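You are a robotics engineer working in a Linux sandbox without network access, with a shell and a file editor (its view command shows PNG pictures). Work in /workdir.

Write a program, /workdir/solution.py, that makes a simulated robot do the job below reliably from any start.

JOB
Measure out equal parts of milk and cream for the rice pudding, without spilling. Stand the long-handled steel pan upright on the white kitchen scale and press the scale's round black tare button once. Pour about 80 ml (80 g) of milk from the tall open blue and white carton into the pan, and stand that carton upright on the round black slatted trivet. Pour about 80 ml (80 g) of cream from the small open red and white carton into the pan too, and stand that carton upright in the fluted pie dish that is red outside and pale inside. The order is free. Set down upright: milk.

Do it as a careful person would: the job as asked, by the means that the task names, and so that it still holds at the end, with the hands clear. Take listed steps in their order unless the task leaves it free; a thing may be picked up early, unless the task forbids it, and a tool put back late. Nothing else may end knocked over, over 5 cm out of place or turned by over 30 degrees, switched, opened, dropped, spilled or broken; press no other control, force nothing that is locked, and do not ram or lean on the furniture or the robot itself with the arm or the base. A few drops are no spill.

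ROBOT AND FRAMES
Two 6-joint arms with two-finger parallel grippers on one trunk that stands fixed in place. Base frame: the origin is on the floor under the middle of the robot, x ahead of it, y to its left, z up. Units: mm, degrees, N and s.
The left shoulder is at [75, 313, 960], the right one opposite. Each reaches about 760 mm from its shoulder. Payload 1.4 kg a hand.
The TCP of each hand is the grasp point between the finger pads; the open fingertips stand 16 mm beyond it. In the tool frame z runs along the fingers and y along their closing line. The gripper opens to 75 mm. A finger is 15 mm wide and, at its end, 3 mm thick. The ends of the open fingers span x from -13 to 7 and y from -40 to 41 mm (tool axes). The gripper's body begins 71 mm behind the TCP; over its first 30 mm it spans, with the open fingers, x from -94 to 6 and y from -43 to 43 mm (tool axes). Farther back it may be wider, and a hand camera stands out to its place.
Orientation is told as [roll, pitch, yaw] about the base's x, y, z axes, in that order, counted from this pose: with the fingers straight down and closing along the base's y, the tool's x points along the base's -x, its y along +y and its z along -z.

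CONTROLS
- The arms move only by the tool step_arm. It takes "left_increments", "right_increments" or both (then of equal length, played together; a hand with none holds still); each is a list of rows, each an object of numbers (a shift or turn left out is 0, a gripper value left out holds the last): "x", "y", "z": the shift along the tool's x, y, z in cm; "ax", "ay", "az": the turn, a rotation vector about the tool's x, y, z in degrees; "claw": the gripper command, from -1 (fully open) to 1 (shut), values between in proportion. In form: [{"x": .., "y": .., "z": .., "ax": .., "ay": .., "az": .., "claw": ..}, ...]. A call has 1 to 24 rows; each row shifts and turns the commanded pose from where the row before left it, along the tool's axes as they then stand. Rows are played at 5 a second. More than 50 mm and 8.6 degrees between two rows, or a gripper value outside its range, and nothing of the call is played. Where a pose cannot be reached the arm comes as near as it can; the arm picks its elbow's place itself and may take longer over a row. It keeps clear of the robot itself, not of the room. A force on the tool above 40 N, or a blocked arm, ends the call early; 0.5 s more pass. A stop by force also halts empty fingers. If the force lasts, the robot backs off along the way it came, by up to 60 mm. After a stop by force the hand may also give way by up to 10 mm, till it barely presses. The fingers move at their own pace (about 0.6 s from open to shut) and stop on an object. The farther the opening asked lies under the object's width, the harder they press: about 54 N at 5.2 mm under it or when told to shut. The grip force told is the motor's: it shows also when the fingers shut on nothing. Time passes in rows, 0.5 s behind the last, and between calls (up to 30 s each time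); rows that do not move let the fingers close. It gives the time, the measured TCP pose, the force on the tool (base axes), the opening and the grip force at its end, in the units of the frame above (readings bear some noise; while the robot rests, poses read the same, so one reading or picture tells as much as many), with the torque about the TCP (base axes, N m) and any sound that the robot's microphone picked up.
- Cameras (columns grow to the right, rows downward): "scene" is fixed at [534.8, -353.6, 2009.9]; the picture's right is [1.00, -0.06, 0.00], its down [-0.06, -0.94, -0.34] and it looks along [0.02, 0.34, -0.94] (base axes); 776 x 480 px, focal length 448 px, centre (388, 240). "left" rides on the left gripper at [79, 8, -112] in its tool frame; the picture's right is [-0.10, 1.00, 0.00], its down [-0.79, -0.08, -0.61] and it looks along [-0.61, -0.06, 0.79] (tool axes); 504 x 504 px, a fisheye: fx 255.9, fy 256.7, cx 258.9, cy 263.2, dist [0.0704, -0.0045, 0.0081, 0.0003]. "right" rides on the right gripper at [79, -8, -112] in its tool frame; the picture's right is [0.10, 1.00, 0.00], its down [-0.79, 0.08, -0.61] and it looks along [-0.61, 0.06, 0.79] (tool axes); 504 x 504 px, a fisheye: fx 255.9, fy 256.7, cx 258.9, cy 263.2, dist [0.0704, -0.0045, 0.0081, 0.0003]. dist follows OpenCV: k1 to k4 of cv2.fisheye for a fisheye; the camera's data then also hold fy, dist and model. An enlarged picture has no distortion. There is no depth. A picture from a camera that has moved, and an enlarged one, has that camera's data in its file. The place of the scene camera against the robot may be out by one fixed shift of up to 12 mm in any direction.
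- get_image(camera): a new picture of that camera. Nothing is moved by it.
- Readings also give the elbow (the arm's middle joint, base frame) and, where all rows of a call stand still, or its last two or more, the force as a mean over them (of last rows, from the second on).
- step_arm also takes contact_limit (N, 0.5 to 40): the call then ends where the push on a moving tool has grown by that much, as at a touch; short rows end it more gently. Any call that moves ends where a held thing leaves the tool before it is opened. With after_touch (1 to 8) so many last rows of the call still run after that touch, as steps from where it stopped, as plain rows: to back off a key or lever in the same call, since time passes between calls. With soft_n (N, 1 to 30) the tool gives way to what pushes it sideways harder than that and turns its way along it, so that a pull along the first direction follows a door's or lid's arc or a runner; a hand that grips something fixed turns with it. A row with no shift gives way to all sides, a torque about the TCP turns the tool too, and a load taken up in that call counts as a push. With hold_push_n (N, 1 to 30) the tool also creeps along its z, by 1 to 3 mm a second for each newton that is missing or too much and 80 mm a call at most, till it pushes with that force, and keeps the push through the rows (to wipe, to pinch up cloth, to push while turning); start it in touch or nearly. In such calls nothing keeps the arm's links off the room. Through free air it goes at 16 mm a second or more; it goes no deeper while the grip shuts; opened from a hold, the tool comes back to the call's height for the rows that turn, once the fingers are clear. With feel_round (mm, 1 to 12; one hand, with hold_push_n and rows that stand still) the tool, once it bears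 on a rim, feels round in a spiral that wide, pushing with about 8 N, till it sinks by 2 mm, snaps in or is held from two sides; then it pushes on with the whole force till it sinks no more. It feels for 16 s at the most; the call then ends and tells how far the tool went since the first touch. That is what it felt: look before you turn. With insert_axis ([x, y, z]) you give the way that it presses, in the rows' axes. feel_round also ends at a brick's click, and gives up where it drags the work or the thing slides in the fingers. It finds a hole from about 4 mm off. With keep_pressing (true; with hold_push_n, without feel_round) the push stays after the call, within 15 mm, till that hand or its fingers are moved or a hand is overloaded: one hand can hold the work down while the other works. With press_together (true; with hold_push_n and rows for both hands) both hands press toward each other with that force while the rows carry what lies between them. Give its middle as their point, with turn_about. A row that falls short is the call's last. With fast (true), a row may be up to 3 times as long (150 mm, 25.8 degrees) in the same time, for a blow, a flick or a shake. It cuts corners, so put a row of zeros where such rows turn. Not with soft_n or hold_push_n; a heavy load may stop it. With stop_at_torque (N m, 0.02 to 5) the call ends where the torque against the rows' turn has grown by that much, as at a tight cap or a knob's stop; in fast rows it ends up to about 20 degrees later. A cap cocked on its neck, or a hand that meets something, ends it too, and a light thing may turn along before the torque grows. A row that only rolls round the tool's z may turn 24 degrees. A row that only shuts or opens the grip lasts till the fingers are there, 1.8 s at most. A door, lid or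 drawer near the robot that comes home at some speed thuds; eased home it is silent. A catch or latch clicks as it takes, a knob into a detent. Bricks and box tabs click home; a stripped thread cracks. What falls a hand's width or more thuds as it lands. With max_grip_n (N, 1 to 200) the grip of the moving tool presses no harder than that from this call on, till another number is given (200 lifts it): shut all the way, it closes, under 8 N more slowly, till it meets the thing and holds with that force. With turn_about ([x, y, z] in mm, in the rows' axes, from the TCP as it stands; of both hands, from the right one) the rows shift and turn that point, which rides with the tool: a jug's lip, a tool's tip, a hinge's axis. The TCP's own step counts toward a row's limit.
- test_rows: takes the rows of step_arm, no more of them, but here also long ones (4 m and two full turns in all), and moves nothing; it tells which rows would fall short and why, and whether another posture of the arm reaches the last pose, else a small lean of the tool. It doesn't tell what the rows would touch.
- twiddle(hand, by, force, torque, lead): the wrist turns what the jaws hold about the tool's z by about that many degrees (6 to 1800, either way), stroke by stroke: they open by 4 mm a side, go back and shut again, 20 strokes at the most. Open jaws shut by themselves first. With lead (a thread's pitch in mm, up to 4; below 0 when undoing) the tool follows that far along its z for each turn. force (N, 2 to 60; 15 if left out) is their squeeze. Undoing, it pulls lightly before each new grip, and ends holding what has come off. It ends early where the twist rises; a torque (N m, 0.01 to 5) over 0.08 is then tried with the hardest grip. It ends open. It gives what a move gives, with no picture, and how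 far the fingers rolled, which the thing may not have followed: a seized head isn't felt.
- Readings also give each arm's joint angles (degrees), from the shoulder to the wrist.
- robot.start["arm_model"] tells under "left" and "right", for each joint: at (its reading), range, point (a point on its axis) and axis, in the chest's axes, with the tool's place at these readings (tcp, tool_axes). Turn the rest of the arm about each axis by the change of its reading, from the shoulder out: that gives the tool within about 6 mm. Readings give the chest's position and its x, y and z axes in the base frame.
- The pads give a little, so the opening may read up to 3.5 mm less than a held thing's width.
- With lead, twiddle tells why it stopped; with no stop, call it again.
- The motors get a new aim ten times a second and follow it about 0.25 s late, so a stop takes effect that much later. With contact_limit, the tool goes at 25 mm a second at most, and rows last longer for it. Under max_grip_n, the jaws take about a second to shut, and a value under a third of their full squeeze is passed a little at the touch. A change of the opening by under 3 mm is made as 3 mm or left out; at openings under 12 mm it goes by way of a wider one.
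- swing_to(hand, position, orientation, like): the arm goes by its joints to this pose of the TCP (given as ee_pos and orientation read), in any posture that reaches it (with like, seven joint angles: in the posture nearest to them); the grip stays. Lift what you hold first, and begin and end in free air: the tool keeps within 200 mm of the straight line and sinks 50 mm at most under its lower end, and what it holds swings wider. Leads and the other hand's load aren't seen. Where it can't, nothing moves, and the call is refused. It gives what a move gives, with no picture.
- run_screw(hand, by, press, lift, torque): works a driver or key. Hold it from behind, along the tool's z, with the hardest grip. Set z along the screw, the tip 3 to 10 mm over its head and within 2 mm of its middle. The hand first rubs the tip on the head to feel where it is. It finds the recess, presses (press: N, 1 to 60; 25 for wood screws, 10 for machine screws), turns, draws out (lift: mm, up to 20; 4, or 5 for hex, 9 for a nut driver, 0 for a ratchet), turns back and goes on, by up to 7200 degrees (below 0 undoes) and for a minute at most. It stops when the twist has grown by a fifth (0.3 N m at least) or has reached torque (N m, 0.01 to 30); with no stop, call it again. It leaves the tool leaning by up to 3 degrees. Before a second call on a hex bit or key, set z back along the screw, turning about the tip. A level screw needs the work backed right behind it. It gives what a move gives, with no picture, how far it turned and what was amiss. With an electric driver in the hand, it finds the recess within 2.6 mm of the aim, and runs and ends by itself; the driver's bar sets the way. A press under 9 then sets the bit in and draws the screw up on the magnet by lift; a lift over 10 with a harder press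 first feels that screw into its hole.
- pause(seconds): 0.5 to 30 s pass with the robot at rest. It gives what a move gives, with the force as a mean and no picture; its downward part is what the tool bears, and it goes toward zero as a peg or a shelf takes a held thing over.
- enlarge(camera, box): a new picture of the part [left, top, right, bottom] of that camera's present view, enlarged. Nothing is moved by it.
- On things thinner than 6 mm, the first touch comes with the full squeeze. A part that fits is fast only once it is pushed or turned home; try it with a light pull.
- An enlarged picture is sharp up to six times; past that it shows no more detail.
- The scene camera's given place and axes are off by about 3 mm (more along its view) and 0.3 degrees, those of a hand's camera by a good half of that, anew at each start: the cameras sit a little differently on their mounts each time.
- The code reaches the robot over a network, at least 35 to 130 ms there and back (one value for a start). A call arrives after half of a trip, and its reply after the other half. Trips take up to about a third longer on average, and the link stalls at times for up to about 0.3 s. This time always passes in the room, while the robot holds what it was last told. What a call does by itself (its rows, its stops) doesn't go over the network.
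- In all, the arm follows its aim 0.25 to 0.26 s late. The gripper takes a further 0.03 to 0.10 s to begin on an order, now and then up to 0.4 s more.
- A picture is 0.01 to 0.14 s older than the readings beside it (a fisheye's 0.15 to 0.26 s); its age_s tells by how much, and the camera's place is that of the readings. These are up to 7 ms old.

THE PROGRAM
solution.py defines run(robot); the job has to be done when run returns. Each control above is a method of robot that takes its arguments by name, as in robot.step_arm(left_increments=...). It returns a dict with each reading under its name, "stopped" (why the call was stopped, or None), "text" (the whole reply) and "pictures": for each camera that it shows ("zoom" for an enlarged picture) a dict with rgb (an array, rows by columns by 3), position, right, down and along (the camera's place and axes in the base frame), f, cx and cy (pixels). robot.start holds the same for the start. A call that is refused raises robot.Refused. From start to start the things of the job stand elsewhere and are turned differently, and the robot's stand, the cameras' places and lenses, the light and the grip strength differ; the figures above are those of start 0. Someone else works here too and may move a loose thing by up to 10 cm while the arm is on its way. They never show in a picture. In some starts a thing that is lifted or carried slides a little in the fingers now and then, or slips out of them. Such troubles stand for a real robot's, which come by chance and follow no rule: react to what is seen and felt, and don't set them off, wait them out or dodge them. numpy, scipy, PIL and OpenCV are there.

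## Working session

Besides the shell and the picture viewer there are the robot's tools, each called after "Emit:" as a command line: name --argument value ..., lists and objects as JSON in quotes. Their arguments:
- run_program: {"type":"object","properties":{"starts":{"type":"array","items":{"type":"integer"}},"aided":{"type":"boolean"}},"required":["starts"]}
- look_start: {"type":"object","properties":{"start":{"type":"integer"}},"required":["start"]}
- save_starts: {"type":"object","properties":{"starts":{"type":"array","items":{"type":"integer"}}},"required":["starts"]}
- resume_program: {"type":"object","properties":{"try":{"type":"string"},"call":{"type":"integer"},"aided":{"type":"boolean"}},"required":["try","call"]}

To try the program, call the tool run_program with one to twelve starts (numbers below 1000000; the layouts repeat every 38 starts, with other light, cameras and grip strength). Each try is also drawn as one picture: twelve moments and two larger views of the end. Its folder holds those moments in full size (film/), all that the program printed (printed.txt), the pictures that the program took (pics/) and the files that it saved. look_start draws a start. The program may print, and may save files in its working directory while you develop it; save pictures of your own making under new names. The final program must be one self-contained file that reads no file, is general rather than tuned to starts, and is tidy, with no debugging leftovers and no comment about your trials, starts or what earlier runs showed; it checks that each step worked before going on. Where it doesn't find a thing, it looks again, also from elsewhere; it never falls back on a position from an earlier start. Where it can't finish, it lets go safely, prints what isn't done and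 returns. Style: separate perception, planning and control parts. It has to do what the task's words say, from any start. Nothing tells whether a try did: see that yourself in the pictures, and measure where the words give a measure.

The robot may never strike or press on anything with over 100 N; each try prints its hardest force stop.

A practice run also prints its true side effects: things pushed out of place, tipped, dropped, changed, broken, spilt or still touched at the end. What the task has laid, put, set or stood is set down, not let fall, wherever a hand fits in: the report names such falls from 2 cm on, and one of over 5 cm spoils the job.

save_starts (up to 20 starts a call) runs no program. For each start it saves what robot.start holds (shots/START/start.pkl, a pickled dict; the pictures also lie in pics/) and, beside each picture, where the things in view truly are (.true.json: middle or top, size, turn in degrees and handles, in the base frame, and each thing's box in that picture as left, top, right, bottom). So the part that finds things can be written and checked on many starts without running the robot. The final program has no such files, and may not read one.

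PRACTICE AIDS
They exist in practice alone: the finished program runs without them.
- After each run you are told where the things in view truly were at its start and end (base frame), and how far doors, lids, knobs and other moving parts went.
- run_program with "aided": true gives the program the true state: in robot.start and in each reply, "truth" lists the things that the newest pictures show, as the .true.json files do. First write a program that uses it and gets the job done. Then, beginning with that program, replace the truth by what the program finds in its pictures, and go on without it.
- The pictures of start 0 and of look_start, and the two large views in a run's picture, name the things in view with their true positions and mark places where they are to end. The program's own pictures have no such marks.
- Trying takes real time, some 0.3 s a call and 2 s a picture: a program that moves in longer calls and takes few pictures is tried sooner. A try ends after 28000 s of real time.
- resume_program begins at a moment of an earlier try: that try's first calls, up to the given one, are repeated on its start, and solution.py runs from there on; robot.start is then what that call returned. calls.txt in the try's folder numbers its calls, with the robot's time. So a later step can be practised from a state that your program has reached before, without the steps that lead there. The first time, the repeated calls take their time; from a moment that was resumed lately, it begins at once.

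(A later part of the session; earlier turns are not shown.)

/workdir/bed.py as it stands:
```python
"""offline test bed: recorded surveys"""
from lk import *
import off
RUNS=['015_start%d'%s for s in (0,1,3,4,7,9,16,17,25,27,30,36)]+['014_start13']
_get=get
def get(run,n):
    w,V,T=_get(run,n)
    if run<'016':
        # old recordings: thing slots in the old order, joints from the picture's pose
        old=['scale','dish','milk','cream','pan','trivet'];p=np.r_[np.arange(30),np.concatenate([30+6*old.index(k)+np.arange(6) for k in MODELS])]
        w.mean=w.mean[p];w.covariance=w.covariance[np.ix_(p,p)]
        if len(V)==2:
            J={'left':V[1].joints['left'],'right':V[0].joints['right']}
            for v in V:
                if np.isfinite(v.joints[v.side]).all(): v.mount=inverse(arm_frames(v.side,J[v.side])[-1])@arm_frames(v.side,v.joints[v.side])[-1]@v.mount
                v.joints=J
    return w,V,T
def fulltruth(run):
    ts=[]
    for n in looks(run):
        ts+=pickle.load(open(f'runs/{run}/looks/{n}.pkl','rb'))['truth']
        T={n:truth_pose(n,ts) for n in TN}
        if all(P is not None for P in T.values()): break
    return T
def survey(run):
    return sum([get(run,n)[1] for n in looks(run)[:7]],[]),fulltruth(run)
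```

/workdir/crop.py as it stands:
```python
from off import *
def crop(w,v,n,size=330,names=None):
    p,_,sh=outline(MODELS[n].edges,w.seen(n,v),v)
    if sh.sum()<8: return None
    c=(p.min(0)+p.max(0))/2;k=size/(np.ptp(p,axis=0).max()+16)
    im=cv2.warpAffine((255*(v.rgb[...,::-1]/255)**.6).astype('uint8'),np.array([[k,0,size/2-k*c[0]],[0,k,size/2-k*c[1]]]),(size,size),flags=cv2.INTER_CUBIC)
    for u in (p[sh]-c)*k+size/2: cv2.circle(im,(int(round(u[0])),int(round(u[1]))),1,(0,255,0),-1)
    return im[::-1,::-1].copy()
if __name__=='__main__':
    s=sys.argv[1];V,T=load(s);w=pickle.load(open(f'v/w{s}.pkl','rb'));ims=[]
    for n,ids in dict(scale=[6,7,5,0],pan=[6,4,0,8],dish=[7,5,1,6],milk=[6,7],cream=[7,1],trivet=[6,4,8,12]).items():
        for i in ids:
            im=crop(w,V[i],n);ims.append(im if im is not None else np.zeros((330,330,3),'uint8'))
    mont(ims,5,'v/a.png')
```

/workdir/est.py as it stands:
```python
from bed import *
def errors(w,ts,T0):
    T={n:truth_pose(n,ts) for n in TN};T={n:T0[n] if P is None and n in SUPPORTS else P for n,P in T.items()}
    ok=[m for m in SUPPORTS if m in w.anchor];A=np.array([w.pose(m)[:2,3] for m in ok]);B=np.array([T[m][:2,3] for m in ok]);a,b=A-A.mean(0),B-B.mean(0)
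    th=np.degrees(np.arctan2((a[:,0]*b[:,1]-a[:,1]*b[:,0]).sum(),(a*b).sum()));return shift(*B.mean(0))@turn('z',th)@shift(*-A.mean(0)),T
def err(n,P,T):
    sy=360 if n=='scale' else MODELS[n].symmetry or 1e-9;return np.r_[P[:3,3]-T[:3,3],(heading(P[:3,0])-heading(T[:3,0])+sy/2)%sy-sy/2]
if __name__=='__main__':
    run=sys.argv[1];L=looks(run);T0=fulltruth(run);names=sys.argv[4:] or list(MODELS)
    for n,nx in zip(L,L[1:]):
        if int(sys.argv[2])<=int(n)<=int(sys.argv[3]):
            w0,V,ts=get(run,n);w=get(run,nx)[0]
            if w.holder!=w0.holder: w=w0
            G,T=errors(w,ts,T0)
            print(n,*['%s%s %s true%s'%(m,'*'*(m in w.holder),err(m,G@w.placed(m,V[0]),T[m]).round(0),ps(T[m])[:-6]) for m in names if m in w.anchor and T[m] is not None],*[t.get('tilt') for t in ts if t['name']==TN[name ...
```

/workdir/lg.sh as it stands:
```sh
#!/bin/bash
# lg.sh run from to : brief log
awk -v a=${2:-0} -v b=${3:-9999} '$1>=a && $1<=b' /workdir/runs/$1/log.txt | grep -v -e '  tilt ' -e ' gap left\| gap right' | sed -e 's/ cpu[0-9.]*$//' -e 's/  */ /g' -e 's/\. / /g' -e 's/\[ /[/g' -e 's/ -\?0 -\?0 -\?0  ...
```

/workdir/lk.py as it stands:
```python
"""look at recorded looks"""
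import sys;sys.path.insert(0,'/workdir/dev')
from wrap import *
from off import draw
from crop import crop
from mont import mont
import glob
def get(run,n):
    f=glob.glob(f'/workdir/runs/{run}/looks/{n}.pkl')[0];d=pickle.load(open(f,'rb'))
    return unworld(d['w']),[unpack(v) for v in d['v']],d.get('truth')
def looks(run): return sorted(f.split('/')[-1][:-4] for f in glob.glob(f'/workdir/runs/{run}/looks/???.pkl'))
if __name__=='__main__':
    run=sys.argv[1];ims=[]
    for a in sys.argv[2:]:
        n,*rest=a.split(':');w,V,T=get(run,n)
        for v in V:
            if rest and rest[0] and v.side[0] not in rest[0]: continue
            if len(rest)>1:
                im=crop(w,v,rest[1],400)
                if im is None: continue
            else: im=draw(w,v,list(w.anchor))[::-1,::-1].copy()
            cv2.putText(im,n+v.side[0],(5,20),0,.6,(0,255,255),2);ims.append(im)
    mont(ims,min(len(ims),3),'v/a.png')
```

```bash
cd /workdir && W=200 ./lg.sh 018_start27 | grep -v -e ' trim ' -e ' bear ' -e weigh | head -120
```

```text
 31 33.4 survey dis 794:96 mil 928:99 cre 420:103 sca 1122:106/106 pan 431:91 tri 466:89
 31 33.4 left [-0.2 0.2 0.2 3.9 -0.7 -4.9 6.5 -1.9 -0 ]
 31 33.4 right [-0 0.2 0.2 0.3 0.9 -0.1 -14.4 2.2 5.6]
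 31 33.4 dish[626 -314 900|0 l0.1][637 -312 900|0 l0.0] milk[490 179 900|8 l0.1][499 179 900|-171 l0.0] cream[402 -225 900|64 l0.0][413 -225 900|-26 l0.0] scale[509 -20 900|-0 l0.2][520 -20 900|0 l0.0
 31 33.4 TAKE pan
 31 33.4 grip 2.8 left (-55 -32 61|-58 34 12)
 31 33.4 PARK right
 32 52.9 route left (292 261 1174|-11 52 4) (379 196 1043|29 34 12)
 36 57.8 look dis 70:99 mil 134:103 cre 57:107 sca 141:103 pan 119:107/113 tri 46:67/67/65/55/65 
 43 65.0 look dis 70:99 mil 119:103 cre 57:113 sca 139:104 pan 126:85/97 tri 13:44 Dpan[-0.2 0.4 0.2 0.1 0 8.9]
 49 70.7 look dis 70:100 mil 109:95 cre 57:108 sca 127:105 pan 126:81/102 tri 23:55/89/53/45/33/84 Dpan[-0.4 0.4 0 0 -0 -12.1]
 63 86.4 look dis 70:97 mil 100:107 cre 57:109 sca 142:102 pan 72:23/25/31 tri 14:81 held[351 253 949|85 l0.5] F0.4 gap3.4 true tilt 16
 63 86.4 PARK right
 63 86.4 LEAVE pan scale [528 -21 918|-0 l0.2]
 63 86.4 route left (377 195 1005|27 35 12) (334 -31 1014|8 34 12) (286 -82 1049|4 34 12) (302 -139 1005|-20 34 12) (473 -52 1007|-58 34 12)
 64 90.8 STOPPED stopped in row 5 (left hand): the held thing left the tool; the commanded pose is now the measured one time: 90.8
 64 90.8 !!! Lost pan
 64 90.8 FIND pan
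 71 96.7 !!! Lost pan
 71 96.7 look dis 84:101 mil 100:101 cre 57:111 sca 175:105 pan 130:13/28/51/90 tri 10:67 dis 84:102 mil 100:100 cre 57:111 sca 175:104 pan 132:20/29/66/90 tri 10:83 Dpan[25.6 -6.9 -0 0 -0 24.7]
 71 96.7 FIND pan
 74 98.9 look dis 84:101 mil 103:102 cre 57:109 sca 176:104 pan 118:92 tri 10:67 
 75 101.6 route left (371 152 1008|23 35 11) (309 185 1079|-25 67 -0)
 83 111.4 !!! Lost pan
 83 111.4 look dis 77:94 mil 96:110 cre 103:104 sca 169:106 pan 140:68/80/84/91 tri 67:88 dis 76:95 mil 96:110 cre 103:104 sca 168:102 pan 140:68/82/90/100 tri 67:64/63/61/30 Dpan[-0.2 -0.4 -0 -0 0 -3
 83 111.4 FIND pan
 86 113.9 look dis 76:94 mil 95:110 cre 103:105 sca 168:106 pan 153:94 tri 66:84 
 86 113.9 route left (309 185 1079|-24 67 1) (309 185 1079|-25 67 -0)
 90 116.7 look dis 76:94 mil 95:112 cre 103:105 sca 168:105 pan 153:103 tri 65:86 
 90 116.7 route left (309 185 1079|-25 67 0) (348 303 1079|-11 67 0)
 94 120.8 look dis 117:106 mil 100:103 cre 81:105 sca 172:104 pan 163:97 tri 59:78/73/76 Dtri[5.5 1.1 -0]
 94 120.8 found pan 314:95/99/99
 94 120.8 TAKE pan
 94 120.8 grip 2.8 left (-41 -48 61|-38 34 12)
 94 120.8 PARK right
 95 126.1 route left (347 303 1080|-11 67 -0) (393 182 1043|36 34 12)
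 99 131.8 look dis 66:100 mil 116:97 cre 58:107 sca 137:104 pan 125:111 tri 35:75/87/57/55/39/34/45 
105 137.9 look dis 68:100 mil 101:88 cre 58:106 sca 135:103 pan 123:93/97 tri 9:65 
111 142.7 look dis 68:100 mil 107:90 cre 58:107 sca 135:102 pan 121:89/91 tri 9:65 
125 157.1 look dis 68:98 mil 92:92 cre 58:110 sca 136:103 pan 81:108/110 tri 10:83 Dpan[0.2 -2.3 1.6 0.1 -0.8 0.4] held[359 235 944|74 l1.4] F4.0 gap7.0 true tilt 1
125 157.1 PARK right
125 157.1 LEAVE pan scale [529 -19 918|-0 l0.2]
125 157.1 route left (393 182 1006|36 35 12) (349 25 997|26 35 12) (317 -46 1027|18 35 12) (288 -81 1047|10 35 12) (310 -102 1010|-10 35 11) (489 -64 1008|-39 35 11)
129 163.6 look dis 107:104 mil 52:49/46/32 cre 58:107 sca 190:99 pan 91:103/92 tri 0:0 Dl[0.7 0.3 -1.7] held[325 82 935|65 l1.1] F4.0 gap7.0 true tilt 1
133 167.9 look dis 108:104 mil 49:30/34/19 cre 122:107 sca 127:96 pan 110:61/96/36 tri 0:0 Dpan[1 -2.5 -5.1 -0.6 1.6 0.9] held[303 13 961|57 l1.4] F4.0 gap6.7 true tilt 1
137 172.4 look dis 109:102 mil 54:68/69/43/17 cre 116:105 sca 90:100 pan 112:90/87 tri 4:85 held[281 -23 980|50 l1.5] F4.0 gap6.7 true tilt 2
141 178.4 look dis 85:101 mil 47:62/55/65 cre 114:106 sca 53:92 pan 133:95/58 tri 3:0 Dpan[-0.9 -0.4 -0.6 -0.5 0.3 -2.9] Dl[-1.3 0.1 -1 ] held[326 -44 942|27 l1.9] F4.0 gap6.7 true tilt 1
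145 184.2 look dis 115:105 mil 40:105 cre 126:111 sca 136:94 pan 132:100/95 tri 15:81 held[531 -20 941|-1 l2.0] F4.0 gap6.7 true tilt 1
151 189.3 look dis 115:105 mil 34:112 cre 126:109 sca 141:95 pan 128:109/102 tri 15:76 Dl[0.7 1.2 -0.8] held[529 -17 938|0 l0.2] F4.5 gap6.7 true tilt 0
160 201.4 look dis 131:105 mil 46:112 cre 127:103 sca 120:99 pan 175:88 tri 17:95 Dl[0.7 -0 1.9]
160 201.4 TARE
160 201.4 PARK left
160 201.4 route left (485 -63 1039|-37 34 13) (295 261 1171|-11 53 4)
164 205.8 look dis 125:103 mil 157:98 cre 113:101 sca 177:105 pan 175:95 tri 48:82 Dtri[-3.5 2.4 -0.1] Dl[0.4 -1.2 1.7]
168 210.3 look dis 114:99 mil 136:106 cre 99:100 sca 147:100 pan 150:115 tri 74:83 Dtri[5.6 -3.1 -0 0 0.1 -0.1]
170 214.8 route right (285 -258 1186|9 49 -1) (379 -100 999|30 48 0)
174 219.7 look dis 54:90 mil 139:106 cre 63:93 sca 175:96 pan 122:100/99 tri 73:67/60/61 Dr[2 -1.9 -0.4]
181 226.2 look dis 57:96 mil 130:108 cre 45:95 sca 177:100 pan 104:82 tri 71:74/69/69 
187 231.6 look dis 59:107 mil 129:104 cre 35:103 sca 176:95 pan 99:89/68 tri 73:76/71/71 
189 235.2 SOUND heard: click
197 246.6 look dis 56:88 mil 142:109 cre 64:96 sca 175:103 pan 127:101/81 tri 72:86 
198 246.6 TAKE milk
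198 246.6 grip 7.1 left (-4 0 115|0 6 0)
198 246.6 PARK right
198 246.6 route right (378 -102 1000|29 48 0) (286 -259 1186|8 49 -2)
202 253.6 look dis 114:97 mil 149:108 cre 99:107 sca 147:105 pan 138:119 tri 75:92 
203 256.3 route left (294 261 1173|-10 53 4) (357 218 1145|-3 38 1) (387 165 1027|7 6 0)
207 260.2 look dis 115:101 mil 161:110 cre 58:113 sca 167:108 pan 167:107 tri 84:92 
212 267.9 look dis 70:98 mil 159:103 cre 58:117 sca 109:104 pan 122:107 tri 78:104 
218 273.6 look dis 70:100 mil 139:105 cre 58:111 sca 104:106 pan 116:107 tri 81:102 
223 277.3 look dis 70:100 mil 135:104 cre 58:108 sca 104:106 pan 116:103 tri 83:105 
237 292.4 look PRI 0:100 dis 70:97 cre 58:106 sca 97:106 pan 122:100 tri 40:109 Dmil[-1.4 0 -2.9 0 1.1 0 ] Dtri[-1.4 1.5 -0 0 0 -0.1] held[486 180 935|8 l2.9] F1.5 gap64.0 true tilt 2
237 292.4 POUR milk [264 60 66.] 130.0
237 292.4 route right (286 -259 1187|9 49 -1) (371 -166 1205|23 40 -0)
241 296.5 look PRI 0:100 dis 71:96 cre 21:114 sca 120:108 pan 142:103 tri 42:110 Dtri[-1.1 1.8 -0 0 0 -0.1] held[485 181 935|8 l2.9] F1.5 gap64.0 true tilt 2
242 296.5 route left (487 177 1060|8 6 0) (538 127 1070|-36 5 0)
246 302.6 look PRI 0:100 dis 71:98 cre 21:114 sca 99:108 pan 126:109 tri 27:98 held[538 127 944|-35 l1.5] F1.5 gap64.0 true tilt 1
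252 310.7 look PRI 0:100 dis 72:93 cre 58:103 sca 157:104 pan 163:126 tri 30:113 Dtri[2 2.9 -0 -0 -0 0.1] held[550 197 981|-27 l48.2] F2.0 gap64.0 true tilt 48
353 373.1 look PRI 0:100 dis 69:98 cre 21:108 sca 99:106 pan 133:116 tri 29:114 held[544 125 959|-36 l0.8] F1.6 gap63.8 true tilt 2
353 373.1 LEAVE milk trivet [563 338 917|-33 l0.4]
353 373.1 route left (539 127 1069|-36 5 -0) (560 341 1065|-33 5 -0)
357 378.3 look PRI 0:100 dis 75:97 cre 21:114 sca 119:106 pan 151:102 tri 32:137 Dmil[-0.8 0 -4.6 0 0.6 0 ] Dtri[-1.8 1.2 -0 -0 0 0.2] Dl[-1.1 -1.1 1.5] held[563 339 948|-33 l0.4] F1.6 gap63.8 true ti
363 383.1 look PRI 0:100 dis 76:94 cre 21:114 sca 120:106 pan 151:108 tri 41:124 held[560 340 935|-33 l0.8] F1.3 gap63.8 true tilt 1
373 396.5 look dis 73:92 mil 149:84 cre 21:114 sca 133:106 pan 162:104 tri 72:73/74/39/30/29 Dmil[4.8 -0.5 0 -0 0 -2.4] Dl[-0.5 1.1 1.5]
373 396.5 TAKE cream
373 396.5 grip 7.9 right (0 4 78|-90 22 0)
373 396.5 PARK left
373 396.5 route left (488 385 1046|-32 4 0) (369 321 1134|-19 36 3) (290 261 1174|-11 53 4)
378 408.8 look dis 102:98 mil 145:87 cre 46:97 sca 173:106 pan 174:117 tri 90:82 Dmil[-0.2 3 0 0 0 0.9] Dl[0.8 1.4 0.3]
382 413.3 look dis 113:97 mil 112:91 cre 62:103 sca 170:107 pan 158:119 tri 78:111 
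382 413.3 route right (371 -166 1204|23 40 -0) (319 -184 1016|-26 22 -0)
386 419.6 look dis 77:103 mil 56:91 cre 93:94 sca 116:98 pan 104:97/102 tri 46:108 Dcre[-1.1 1.8 0 0 0 0.4] Dtri[-0.5 -3 -0 0 0 -0.1]
392 425.4 look dis 78:102 mil 57:88 cre 92:93 sca 108:98 pan 106:101 tri 44:118 
398 430.2 look dis 77:103 mil 56:90 cre 91:91 sca 107:102 pan 104:104 tri 44:121 
412 445.2 look PRI 0:100 dis 70:104 mil 57:88 sca 99:101 pan 93:103 tri 44:124 held[401 -224 948|65 l0.7] F1.7 gap53.8 true tilt 0
412 445.2 POUR cream [96 30 66.] 123.0
412 445.2 route left (290 260 1175|-11 52 4) (461 176 1177|-59 30 0)
416 450.8 look PRI 0:100 dis 72:109 mil 0:0 sca 123:105 pan 138:91/107 tri 0:0 Dpan[0.1 0.6 -0.2 0 0 -3.1] Dl[0.9 -0.6 -1.6] held[401 -223 949|65 l0.8] F1.7 gap53.8 true tilt 0
417 450.8 route right (398 -222 1024|-25 22 -0) (460 -189 1039|6 22 -0) (538 -166 1039|36 22 -0)
421 456.7 look PRI 0:100 dis 114:102 mil 0:0 sca 132:106 pan 202:114 tri 0:0 Ddis[2.3 -0.3 0.1 0 0 -0.3] held[461 -186 961|96 l1.0] F1.7 gap53.8 true tilt 0
425 461.7 look PRI 0:100 dis 85:91 mil 43:86 sca 121:104 pan 181:125 tri 6:35 Dmil[-3.1 -3.2 0.1 0 -0 2 ] held[538 -163 964|126 l1.0] F1.7 gap53.8 true tilt 0
431 469.8 look PRI 0:100 dis 81:86 mil 0:0 sca 133:105 pan 180:101/42 tri 20:102 Ddis[-2.1 -0.7 0 -0 0 -0.1] Dtri[1.4 2.7 0.1 -0 0 0.1] held[541 -162 1017|137 l48.1] F2.4 gap53.8 true tilt 48
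500 516.4 look PRI 0:100 dis 89:89 mil 43:87 sca 121:99 pan 183:124 tri 4:99 held[541 -164 960|126 l0.3] F1.7 gap53.6 true tilt 0
500 516.4 LEAVE cream dish [595 -299 908|63 l0.2]
500 516.4 route right (537 -167 1040|36 22 0) (553 -180 1048|16 22 -0) (577 -271 1049|-18 22 -0) (591 -297 1046|-27 22 -0)
504 521.5 look PRI 0:100 dis 103:99 mil 6:99 sca 124:101 pan 174:111 tri 0:0 held[557 -180 970|106 l0.5] F1.7 gap53.6 true tilt 0
508 525.8 look PRI 0:100 dis 119:80/80/83 mil 0:0 sca 94:104 pan 105:119 tri 0:0 held[583 -271 973|72 l0.3] F1.7 gap53.6 true tilt 0
512 529.0 look PRI 0:100 dis 108:88 mil 0:0 sca 94:104 pan 105:115 tri 0:0 held[596 -298 970|63 l0.4] F1.7 gap53.6 true tilt 0
518 534.6 look PRI 0:100 dis 145:88 mil 0:0 sca 94:103 pan 105:117 tri 0:0 held[592 -300 926|63 l0.7] F1.8 gap53.6 true tilt 0
527 547.4 look dis 130:97 mil 0:0 cre 58:69/67/72 sca 94:104 pan 105:118 tri 0:0 Dcre[0.7 0 -0 0 -0 2 ]
527 547.4 PARK left
527 547.4 route left (463 174 1175|-59 30 0) (293 260 1175|-10 52 5)
531 553.1 look dis 122:99 mil 58:90 cre 53:71/75/68 sca 71:103 pan 62:126 tri 46:121 Dmil[1.3 1.6 -0 0 0 1.3] Dtri[0.2 -3.6 -0]
531 553.1 PARK right
531 553.1 route right (522 -262 1009|-27 21 -0) (286 -259 1185|8 49 -2)
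535 558.3 look dis 116:89 mil 58:92 cre 56:80/79/75 sca 105:102 pan 132:117 tri 46:124 Dcre[-2.4 -2.7 -0.1 0 -0 -3 ] Dr[0.7 0.9 1.2]
539 563.9 look dis 102:100 mil 109:96 cre 48:80 sca 147:101 pan 137:113 tri 75:120 
542 565.6 look dis 102:100 mil 109:96 cre 48:80/79/80 sca 147:101 pan 137:120 tri 75:123 
542 565.6 END cpu 79 {'milk': 81, 'cream': 80}
```

```bash
cd /workdir && awk '$1>=43 && $1<=72' runs/018_start27/log.txt | cut -c1-260; ls runs/018_start27/looks | head -40 | tr '\n' ' '; python lk.py 018_start27 049:l 055:l 063:l 067:l 111:l 125:l 2>&1 | tail -3; python est.py 018_start27 30 130 pan
```

```text
 43  65.0   look  dis 70:99 mil 119:103 cre 57:113 sca 139:104 pan 126:85/97 tri 13:44  Dpan[-0.2  0.4  0.2  0.1  0.   8.9] cpu0.5
 46  69.4   trim left off [ 0.7 -1.   0.6] bias [ 0.2 -0.2  0.1  0.   0.6  0.3] F0.0
 49  70.7   look  dis 70:100 mil 109:95 cre 57:108 sca 127:105 pan 126:81/102 tri 23:55/89/53/45/33/84  Dpan[ -0.4   0.4   0.    0.   -0.  -12.1] cpu0.8
 52  77.5   gap left 0.0 7.4
 56  80.1   bear left off [ 0.9  0.3 -0.8] F3.8
 60  85.3   trim left off [0.2 1.1 1.9] bias [ 0.2 -0.3  0.1 -0.5 -0.5  0.4] F0.4
 63  86.4   look  dis 70:97 mil 100:107 cre 57:109 sca 142:102 pan 72:23/25/31 tri 14:81  held[351 253 949|85 l0.5] F0.4 gap3.4 true tilt 16 cpu0.9
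 63  86.4 PARK right
 63  86.4 LEAVE pan scale [528 -21 918|-0 l0.2]
 63  86.4   route left (377 195 1005|27 35 12) (334 -31 1014|8 34 12) (286 -82 1049|4 34 12) (302 -139 1005|-20 34 12) (473 -52 1007|-58 34 12)
 64  90.8 STOPPED stopped in row 5 (left hand): the held thing left the tool; the commanded pose is now the measured one time: 90.8
 64  90.8 !!! Lost pan
 64  90.8 FIND pan
 71  96.7 !!! Lost pan
 71  96.7   look  dis 84:101 mil 100:101 cre 57:111 sca 175:105 pan 130:13/28/51/90 tri 10:67 dis 84:102 mil 100:100 cre 57:111 sca 175:104 pan 132:20/29/66/90 tri 10:83  Dpan[25.6 -6.9 -0.   0.  -0.  24.7] cpu1.9
 71  96.7 FIND pan
007.pkl 011.pkl 015.pkl 019.pkl 023.pkl 027.pkl 031.pkl 031s.pkl 036.pkl 043.pkl 049.pkl 055.pkl 063.pkl 063s.pkl 067.pkl 071.pkl 074.pkl 079.pkl 083.pkl 086.pkl 090.pkl 094.pkl 094s.pkl 099.pkl 105.pkl 111.pkl 117.pkl 125.pkl 125s.pkl 129.pkl 133.pkl 137.pkl 141.pkl 145.pkl 151.pkl 160.pkl 160s.pkl 164.pkl 168.pkl 174.pkl 031 pan [-0.  1. -0. -3.] true[360 250 900|90 0
036 pan [ 2.  2. -0. -2.] true[360 250 900|90 0
043 pan [ 1.  2. -0.  7.] true[360 250 900|90 0
049 pan [ 1.  2. -0.  7.] true[360 250 900|90 0
055 pan* [-4.  1.  0. -2.] true[364 251 900|87 0
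063 pan* [-7.  5. 95.  8.] true[368 248 854|77 16
067 pan [-11. -22.   0.   5.] true[368 233 900|77 0
071 pan [-1.  2. -0. 29.] true[368 233 900|77 0
074 pan [-1.  2. -0. 29.] true[368 233 900|77 0
079 pan [-1.  2. -0. 29.] true[368 233 900|77 0
083 pan [-0.  2. -0. -2.] true[368 233 900|77 0
086 pan [ 0.  2. -0. -2.] true[368 233 900|77 0
090 pan [ 0.  2. -0. -2.] true[368 233 900|77 0
094 pan [-4.  0. -0. -2.] true[368 233 900|77 0
099 pan [-4.  1. -0. -2.] true[368 233 900|77 0
105 pan [-4.  0. -0. -2.] true[368 233 900|77 0
111 pan [-4.  0. -0. -2.] true[368 233 900|77 0
117 pan* [-9. -2. -0.  0.] true[372 234 900|74 0
125 pan* [-6. -0.  5.  1.] true[370 233 939|74 1
129 pan* [-5. -1.  9.  1.] true[337 81 926|65 1
```

View /workdir/v/a.png

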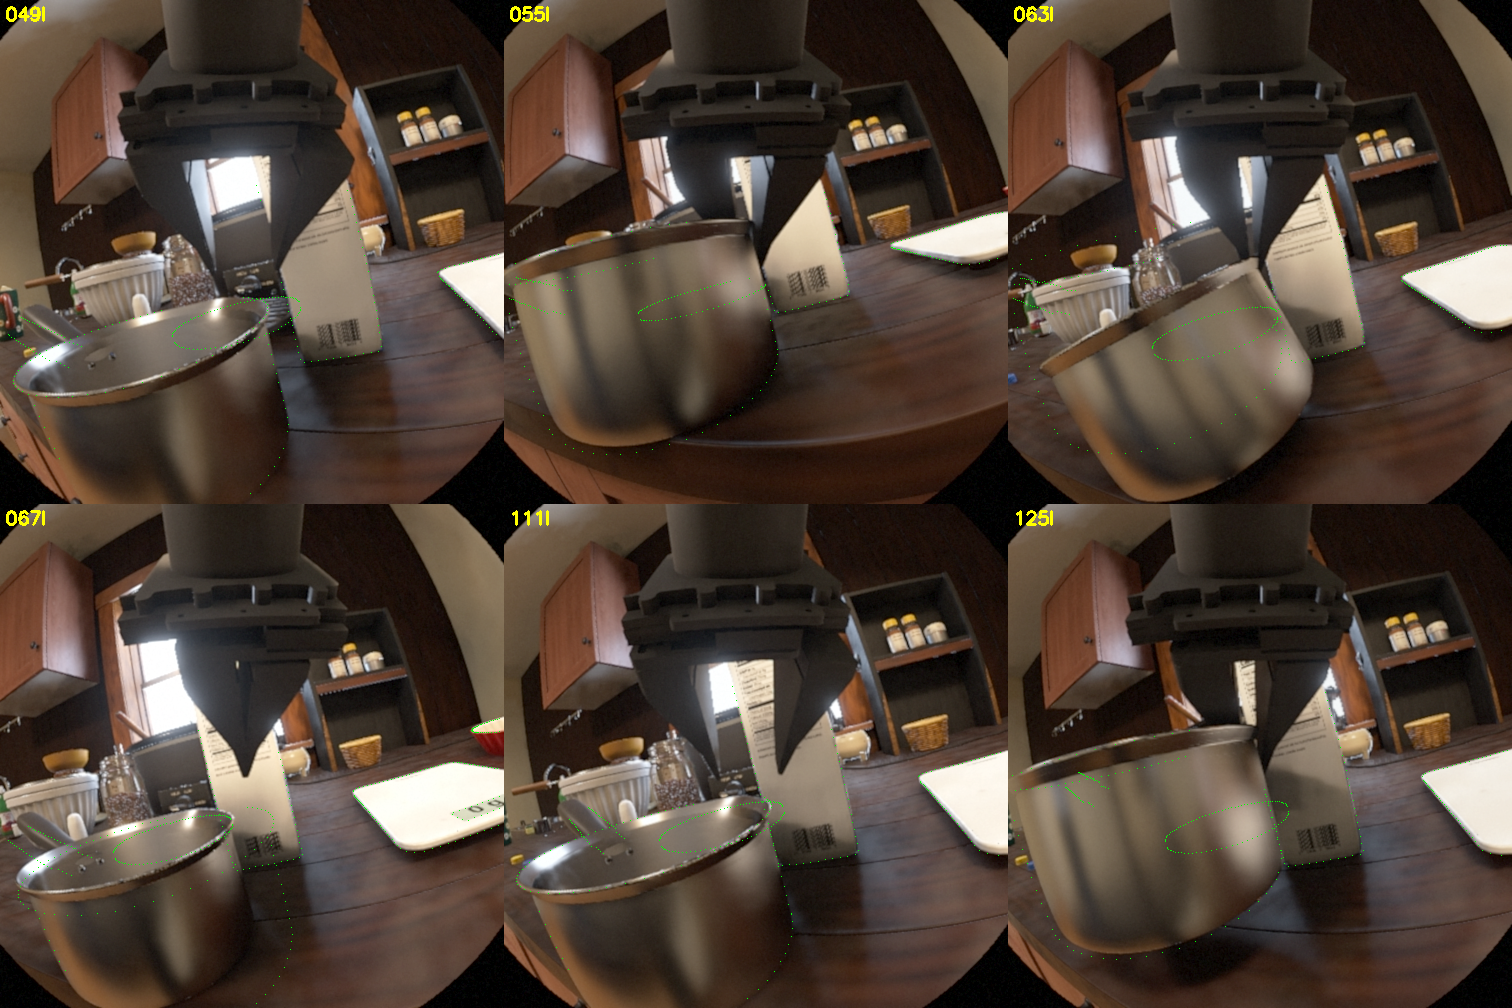

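```bash
cd /workdir && for r in runs/015_* runs/018_start11 runs/018_start27; do echo $(basename $r) $(grep -m1 ' grip ' $r/log.txt | cut -c11-70) $(grep -m1 ' gap .* 0.0' $r/log.txt | cut -c11-40) $(grep -m2 -o 'held.*tilt [0-9]*' $r/log.txt) $(grep -m1 -o 'left \[.*' $r/log.txt); done; W=200 ./lg.sh 018_start11 | grep -v -e ' trim ' -e ' bear ' -e weigh -e route -e PARK | cut -c1-170 | head -70
```

```text
015_start0 grip 2.7 left (-63 -5 61|-80 27 11) gap left 0.0 7.0 held[470 242 943|178 l1.9] F4.7 gap7.0 true tilt 2 held[457 105 941|121 l1.9] F4.7 gap7.0 true tilt 1 left [-0. 0.8 -0.4 6.9 -1.7 0.9 17.7 0.3 -9.9]
015_start1 grip 2.7 left (27 57 61|-30 27 -11) gap left 0.0 8.1 held[473 246 941|85 l0.8] F3.8 gap8.1 true tilt 1 held[386 -34 953|53 l1.4] F3.8 gap8.1 true tilt 1 left [-0.2 0.4 0. 0. -1.5 -1.3 -3.4 2.7 3.6]
015_start16 grip 2.7 left (-63 -5 61|-80 27 11) gap left 0.0 7.8 held[477 307 950|89 l2.9] F3.8 gap7.8 true tilt 3 held[442 172 946|70 l1.3] F3.8 gap7.8 true tilt 2 left [-0.2 0.3 0. 3. 1.1 -6.1 10. 1. -4.7]
015_start17 grip 2.7 left (-61 -16 61|-70 27 11) gap left 0.0 7.3 held[466 253 942|88 l0.9] F3.8 gap7.3 true tilt 0 held[410 129 944|65 l0.5] F3.8 gap7.3 true tilt 0 left [ 0.1 0.4 0.5 3. 1.5 -0.9 -0.4 3.4 3.6]
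015_start25 grip 4.1 left (-57 -27 61|-60 27 11) gap left 0.0 7.8 held[565 252 948|84 l1.7] F4.4 gap7.8 true tilt 1 held[523 119 953|61 l1.0] F4.4 gap7.8 true tilt 1 left [ 0.4 0.8 -0.4 0. -0.1 -1.9 -9.9 5.6 5.5]
015_start27 grip 2.7 left (-57 -27 61|-60 27 11) gap left 0.0 8.3 held[351 246 943|89 l1.4] F3.9 gap8.3 true tilt 2 held[339 -9 949|71 l0.5] F3.9 gap8.3 true tilt 1 left [-0. 0.4 -0. 4. -0.7 -4.8 9. 0.5 -0.7]
015_start3 grip 2.7 left (-57 -27 61|-60 27 11) gap left 0.0 7.7 held[424 192 941|88 l2.6] F4.3 gap7.3 true tilt 2 held[377 62 958|67 l2.0] F4.3 gap7.3 true tilt 2 left [-0.1 0.4 -0.2 2.9 -1.7 -1.2 5.4 0.5 -0.9]
015_start30 grip 5.9 left (-52 -36 61|-50 27 11) gap left 0.0 6.8 held[595 241 938|83 l2.9] F3.4 gap6.8 true tilt 3 held[553 116 967|66 l2.5] F3.4 gap6.8 true tilt 3 left [ 0.1 0.7 0.1 -2. -0.2 -1.5 9.2 -1.2 8.4]
015_start36 grip 2.7 left (-63 5 61|-90 27 11) gap left 0.0 7.4 held[423 254 947|90 l2.2] F3.7 gap7.4 true tilt 1 held[348 18 942|37 l1.1] F3.7 gap7.4 true tilt 0 left [-0.3 0.3 -0.4 3.1 -0.2 -2.8 8.9 1.4 -2.1]
015_start4 grip 2.7 right (-45 -45 61|-40 27 11) gap right 0.0 7.4 held[470 48 939|83 l1.7] F3.8 gap7.4 true tilt 1 held[465 -174 1107|59 l1.0] F3.8 gap7.4 true tilt 1 left [ 0.2 0.6 0. -1. 1. -1.1 -12.8 -1.1 5.8]
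015_start7 grip 6.5 left (-16 61 61|-160 27 11) gap left 0.0 7.7 held[520 295 946|87 l1.0] F3.2 gap7.7 true tilt 1 held[472 135 939|127 l0.5] F3.2 gap7.7 true tilt 1 left [-0.3 0.6 0.1 2.2 -1.4 -0.1 6. 1.7 6. ]
015_start9 grip 2.7 left (-63 5 61|-90 27 11) gap left 0.0 7.8 held[475 247 949|89 l0.9] F3.3 gap7.7 true tilt 2 held[454 97 945|70 l0.6] F3.3 gap7.7 true tilt 1 left [ 0.5 0.8 -0.1 -0.3 1.3 3.3 -2.4 1.5 6.7]
018_start11 grip 2.8 right (11 62 61|-12 34 -12) gap right 0.0 6.5 held[458 150 947|88 l2.6] F4.0 gap6.5 true tilt 2 held[399 -130 955|57 l1.6] F4.0 gap6.5 true tilt 1 left [-0.1 0.7 0.3 2.6 -0.7 1. -7.6 1.1 6.2]
018_start27 grip 2.8 left (-55 -32 61|-58 34 12) gap left 0.0 7.4 held[351 253 949|85 l0.5] F0.4 gap3.4 true tilt 16 held[359 235 944|74 l1.4] F4.0 gap7.0 true tilt 1 left [-0.2 0.2 0.2 3.9 -0.7 -4.9 6.5 -1.9 -0. ]
 32 36.7 survey dis 694:103/90 mil 894:96 cre 373:83 sca 1113:97/97 pan 1015:87 tri 319:107
 32 36.7 left [-0.1 0.7 0.3 2.6 -0.7 1 -7.6 1.1 6.2]
 32 36.7 right [0.1 0.8 0.5 0 1 -0.8 -22.7 1.5 11.6]
 32 36.7 dish[711 -378 899|0 l0.2][737 -377 900|-86 l0.0] milk[601 76 900|60 l0.1][622 78 900|-119 l0.0] cream[441 -337 900|73 l0.0][464 -336 900|75 l0.0] scale[547 -121 
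 32 36.7 TAKE pan
 32 36.7 grip 2.8 right (11 62 61|-12 34 -12)
 37 62.1 look dis 39:111 mil 104:103 cre 36:84 sca 166:102 pan 200:83 tri 41:105 
 41 67.0 look dis 22:107 mil 26:104 cre 36:99 sca 52:83 pan 198:73/48/69 tri 41:133 Dr[1.1 -0.7 -1.7]
 47 73.1 look dis 8:110 mil 30:93 cre 36:95 sca 43:87 pan 191:63/42/61/35/23/23/33/29 tri 22:143 
 53 78.5 look dis 8:110 mil 31:93 cre 36:99 sca 46:92 pan 192:70/64/64/69/30/33/29/21 tri 22:130 Dr[-0.9 0.2 -1.5]
 67 93.7 look dis 8:110 mil 25:97 cre 36:99 sca 44:94 pan 166:86/81 tri 34:78/88/15/43/21/86 Dpan[0.6 -0.5 3.3 -2.7 -1 0.5] held[458 150 947|88 l2.6] F4.0 gap6.5 true til
 67 93.7 LEAVE pan scale [566 -122 918|-0 l0.3]
 71 102.0 look dis 33:110 mil 64:110 cre 12:39 sca 49:100 pan 154:93/92 tri 62:72/80/80 Dmil[-1.6 0.8 0.1 0 0 -1.8] Dr[0.4 1.3 1.1] held[399 -130 955|57 l1.6] F4.0 gap6.5
 75 106.1 look dis 36:105 mil 66:103 cre 13:103 sca 42:106 pan 148:101 tri 89:80 Dtri[4.5 0.4 0.1 -0 0.1 0 ] held[435 -149 947|40 l1.7] F4.0 gap6.5 true tilt 1
 79 112.7 look dis 27:108 mil 113:98 cre 36:99 sca 83:101 pan 115:90/78 tri 51:111 Dtri[3 -1 0 -0 0 -0.] Dr[0 1.7 -0.7] held[566 -118 954|-1 l1.9] F4.0 gap6.5 true tilt 3
 85 118.0 look dis 28:109 mil 102:112 cre 36:101 sca 86:100 pan 115:87/66 tri 51:100 Dr[1 -0.1 1.2] held[567 -124 945|-1 l0.7] F4.2 gap6.5 true tilt 1
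 94 130.1 look dis 65:101 mil 110:109 cre 36:96 sca 80:97 pan 157:62/62/39 tri 50:94 Dr[1.1 -1 1.5]
 94 130.1 NEED pan
100 134.4 look dis 227:85 mil 140:112 cre 53:105 sca 205:94 pan 382:71/76/81/76 tri 50:119 Ddis[2.1 -0.9 0.1 0 0 -0.1] Dpan[1.8 -0.4 -0.7 -0 0 3.1]
100 134.4 TARE
105 142.7 look dis 96:101 mil 133:108 cre 31:90 sca 110:108 pan 177:94 tri 74:123 
109 147.6 look dis 73:110 mil 102:105 cre 63:96 sca 162:96 pan 119:99 tri 85:85 
117 154.0 look dis 85:103 mil 95:102 cre 56:97 sca 163:93 pan 101:100 tri 85:81 
123 159.2 look dis 85:105 mil 91:96 cre 37:105 sca 162:94 pan 93:93 tri 84:76/70/68 
125 162.7 SOUND heard: click
133 174.3 look dis 76:107 mil 104:104 cre 62:94 sca 162:96 pan 121:110 tri 83:88 
135 174.3 TAKE milk
135 174.3 grip 7.6 left (0 4 115|-90 6 0)
139 181.1 look dis 89:104 mil 108:111 cre 91:107 sca 136:99 pan 137:95/92 tri 81:112 
144 189.3 look dis 83:107 mil 135:111 cre 83:100 sca 149:100 pan 154:104 tri 101:77/121/118 Dtri[-6.5 2.4 -0 -0 -0.3 0 ]
148 196.0 look dis 60:102 mil 142:111 cre 73:110 sca 130:98 pan 142:88 tri 70:113 
154 201.8 look dis 61:101 mil 128:113 cre 54:116 sca 111:98 pan 143:88/94 tri 61:90 
160 206.9 look dis 61:102 mil 126:110 cre 54:113 sca 115:99 pan 147:90/84 tri 55:92 
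174 222.2 look PRI 0:100 dis 56:103 cre 54:105 sca 89:97 pan 119:101 tri 30:99 Dl[-0 0.4 -1.9] held[598 74 939|60 l1.0] F1.7 gap66.5 true tilt 1
174 222.2 POUR milk [276 165 66.] 123.0
178 227.4 look PRI 0:100 dis 64:86 cre 29:96 sca 115:105 pan 142:96/102 tri 22:75/70/55 Ddis[2.1 0.2 0] Dcre[0.3 0.4 0.1 0 0 2.9] held[598 74 940|60 l0.9] F1.7 gap66.5 tr
183 232.6 look PRI 0:100 dis 64:95 cre 29:100 sca 102:108 pan 138:117/111 tri 14:95 Dl[0.2 0.7 1.5] held[550 21 949|81 l0.5] F1.7 gap66.5 true tilt 1
189 240.8 look PRI 0:100 dis 70:92 cre 44:111 sca 137:107 pan 188:118/118 tri 23:131 Dpan[1.1 2.1 -0.2 -0 0 -0.1] Dtri[-0.1 4.8 0.1] Dl[0.8 0.4 -1.7] held[542 93 975|74 l
296 307.2 look PRI 0:100 dis 64:89 cre 29:100 sca 102:108 pan 149:117 tri 14:111 held[553 24 953|81 l0.0] F1.3 gap66.1 true tilt 1
296 307.2 LEAVE milk trivet [599 237 918|58 l0.1]
300 313.4 look PRI 0:100 dis 77:92 cre 29:100 sca 120:108 pan 152:105/110 tri 26:130 Dmil[0 0.3 -5.5 0.2 -0 -0 ] held[600 238 948|59 l0.5] F1.3 gap66.1 true tilt 1
306 318.2 look PRI 0:100 dis 76:94 cre 29:104 sca 121:107 pan 149:101/103 tri 24:136 held[600 237 940|58 l0.4] F1.2 gap66.1 true tilt 1
315 330.5 look dis 77:88 mil 110:105 cre 29:104 sca 135:106 pan 161:102/104 tri 61:83 Dl[-0.1 -0.4 1.7]
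315 330.5 TAKE cream
315 330.5 grip 8.1 right (0 4 78|-90 22 0)
319 338.8 look dis 86:98 mil 104:110 cre 49:99 sca 169:106 pan 172:111 tri 81:69/76/32/33/37 
323 344.9 look dis 96:96 mil 87:103 cre 66:99 sca 162:105 pan 159:109/108 tri 65:83 
327 350.9 look dis 86:96 mil 69:101 cre 74:85 sca 83:100 pan 113:97 tri 41:76/101/47/31/23/35/36 Ddis[-1.9 -1.1 0] Dtri[0.4 -9 -0 0 -0.1 0 ]
333 357.0 look dis 59:99 mil 69:98 cre 80:95 sca 86:96 pan 111:103/105 tri 39:94 
339 361.7 look dis 58:102 mil 69:97 cre 82:100 sca 86:94 pan 110:97 tri 39:97 
353 377.3 look PRI 0:100 dis 54:101 mil 68:98 sca 90:92 pan 100:82/83 tri 39:102 held[439 -337 939|75 l1.4] F1.8 gap53.6 true tilt 1
353 377.3 POUR cream [84 30 66.] 123.0
357 381.6 look PRI 0:100 dis 56:101 mil 99:109 sca 104:99 pan 115:94 tri 52:98 Dl[0.7 0.4 -1.6] held[440 -337 940|75 l1.3] F1.8 gap53.6 true tilt 1
361 386.1 look PRI 0:100 dis 73:98 mil 0:0 sca 117:103 pan 144:99 tri 0:0 Dl[0.2 -0.9 -1.6] held[440 -337 941|75 l1.2] F1.8 gap53.6 true tilt 1
366 391.1 look PRI 0:100 dis 108:105 mil 50:93 sca 110:107 pan 199:115 tri 0:0 Dr[-0.6 0.7 1.5] held[552 -268 960|114 l0.3] F1.8 gap53.6 true tilt 0
372 399.4 look PRI 0:100 dis 90:107 mil 14:100 sca 123:108 pan 190:103 tri 31:110 Dcre[-0 -5 -3.7 -3.7 0 0 ] Dtri[1.1 5.7 0.2] Dr[-1.4 -1.6 0.8] held[554 -268 1015|124 l4
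441 446.8 look PRI 0:100 dis 109:101 mil 57:88 sca 112:102 pan 193:116 tri 4:120 held[551 -268 965|114 l0.4] F1.4 gap53.6 true tilt 1
441 446.8 LEAVE cream dish [695 -379 907|83 l0.2]
445 451.3 look PRI 0:100 dis 110:98 mil 0:0 sca 116:104 pan 177:106 tri 0:0 held[594 -301 979|107 l0.4] F1.4 gap53.6 true tilt 1
449 456.2 look PRI 0:100 dis 106:91 mil 0:0 sca 86:107 pan 107:117 tri 0:0 held[698 -380 972|83 l0.5] F1.4 gap53.6 true tilt 0
455 461.9 look PRI 0:100 dis 115:91 mil 0:0 sca 86:105 pan 108:126 tri 0:0 Dr[-0.3 -0 -1.5] held[694 -380 929|83 l0.2] F1.2 gap53.6 true tilt 0
464 475.0 look dis 141:81 mil 0:0 cre 58:69/70/75 sca 87:107 pan 119:112 tri 0:0 Dcre[1.2 -1.7 -0 -0 -0 3.4]
468 479.8 look dis 123:83 mil 99:112 cre 55:65/76/73/66 sca 72:107 pan 89:104 tri 46:101 Dmil[1.9 1.6 0 0 -0 1.6] Dtri[0.3 -5 0]
472 484.2 look dis 122:81 mil 71:96 cre 53:67/80/41/52/80 sca 65:88 pan 75:91 tri 40:101 Dtri[1.8 -1.4 0]
476 489.5 look dis 99:96 mil 71:100 cre 50:62/63/61/53 sca 129:102 pan 167:102/107 tri 44:89 Dr[0.8 -1.7 0.4]
480 495.2 look dis 81:106 mil 123:93 cre 41:62/55/53/56 sca 134:94 pan 139:103 tri 70:106 Dmil[0.6 -2.5 -0.1 0 0 0.3]
483 497.4 look dis 81:107 mil 123:94 cre 41:67/58/54/59 sca 134:94 pan 139:103 tri 70:99 Dcre[-0.2 -2 0]
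483 497.4 END cpu 66 {'milk': 84, 'cream': 81}
```

```bash
cd /workdir && python lk.py 018_start11 464:r:cream 472:r:cream 483:r:cream 047:r:pan 053:r:pan 094:r:pan 2>&1 | tail -3; python est.py 018_start11 440 490 cream dish; cat crop.py | head -20
```

```text
441 cream* [-1. -2.  3.  1.] true[575 -265 962|114 dish [ 2. -1. -0.  0.] true[737 -377 900|-86 1
445 cream* [-0. -2.  1.  1.] true[618 -298 978|107 dish [ 1. -1. -0. -0.] true[737 -377 900|-86 1
449 cream* [ 0. -2.  1. -0.] true[722 -375 971|84 dish [ 1. -1. -0.  0.] true[737 -377 900|-86 0
455 cream* [-1. -1.  2.  1.] true[720 -376 929|83 dish [ 1. -1. -0.  0.] true[737 -377 900|-86 0
464 cream [-2.  1. -0.  4.] true[723 -378 907|83 dish [ 1. -1.  0. -0.] true[737 -377 900|-86 0
468 cream [-3.  2. -0.  4.] true[723 -378 907|83 dish [ 1.  1.  0. -0.] true[737 -377 900|-86 0
472 cream [-4.  4. -0.  5.] true[723 -378 907|83 dish [1. 2. 0. 0.] true[737 -377 900|-86 0
476 cream [-4.  3. -0.  5.] true[723 -378 907|83 dish [ 1.  1.  0. -0.] true[737 -377 900|-86 0
480 cream [-3.  3. -0.  5.] true[723 -378 907|83 dish [ 1.  1.  0. -0.] true[737 -377 900|-86 0
from off import *
def crop(w,v,n,size=330,names=None):
    p,_,sh=outline(MODELS[n].edges,w.seen(n,v),v)
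    if sh.sum()<8: return None
    c=(p.min(0)+p.max(0))/2;k=size/(np.ptp(p,axis=0).max()+16)
    im=cv2.warpAffine((255*(v.rgb[...,::-1]/255)**.6).astype('uint8'),np.array([[k,0,size/2-k*c[0]],[0,k,size/2-k*c[1]]]),(size,size),flags=cv2.INTER_CUBIC)
    for u in (p[sh]-c)*k+size/2: cv2.circle(im,(int(round(u[0])),int(round(u[1]))),1,(0,255,0),-1)
    return im[::-1,::-1].copy()
if __name__=='__main__':
    s=sys.argv[1];V,T=load(s);w=pickle.load(open(f'v/w{s}.pkl','rb'));ims=[]
    for n,ids in dict(scale=[6,7,5,0],pan=[6,4,0,8],dish=[7,5,1,6],milk=[6,7],cream=[7,1],trivet=[6,4,8,12]).items():
        for i in ids:
            im=crop(w,V[i],n);ims.append(im if im is not None else np.zeros((330,330,3),'uint8'))
    mont(ims,5,'v/a.png')
```

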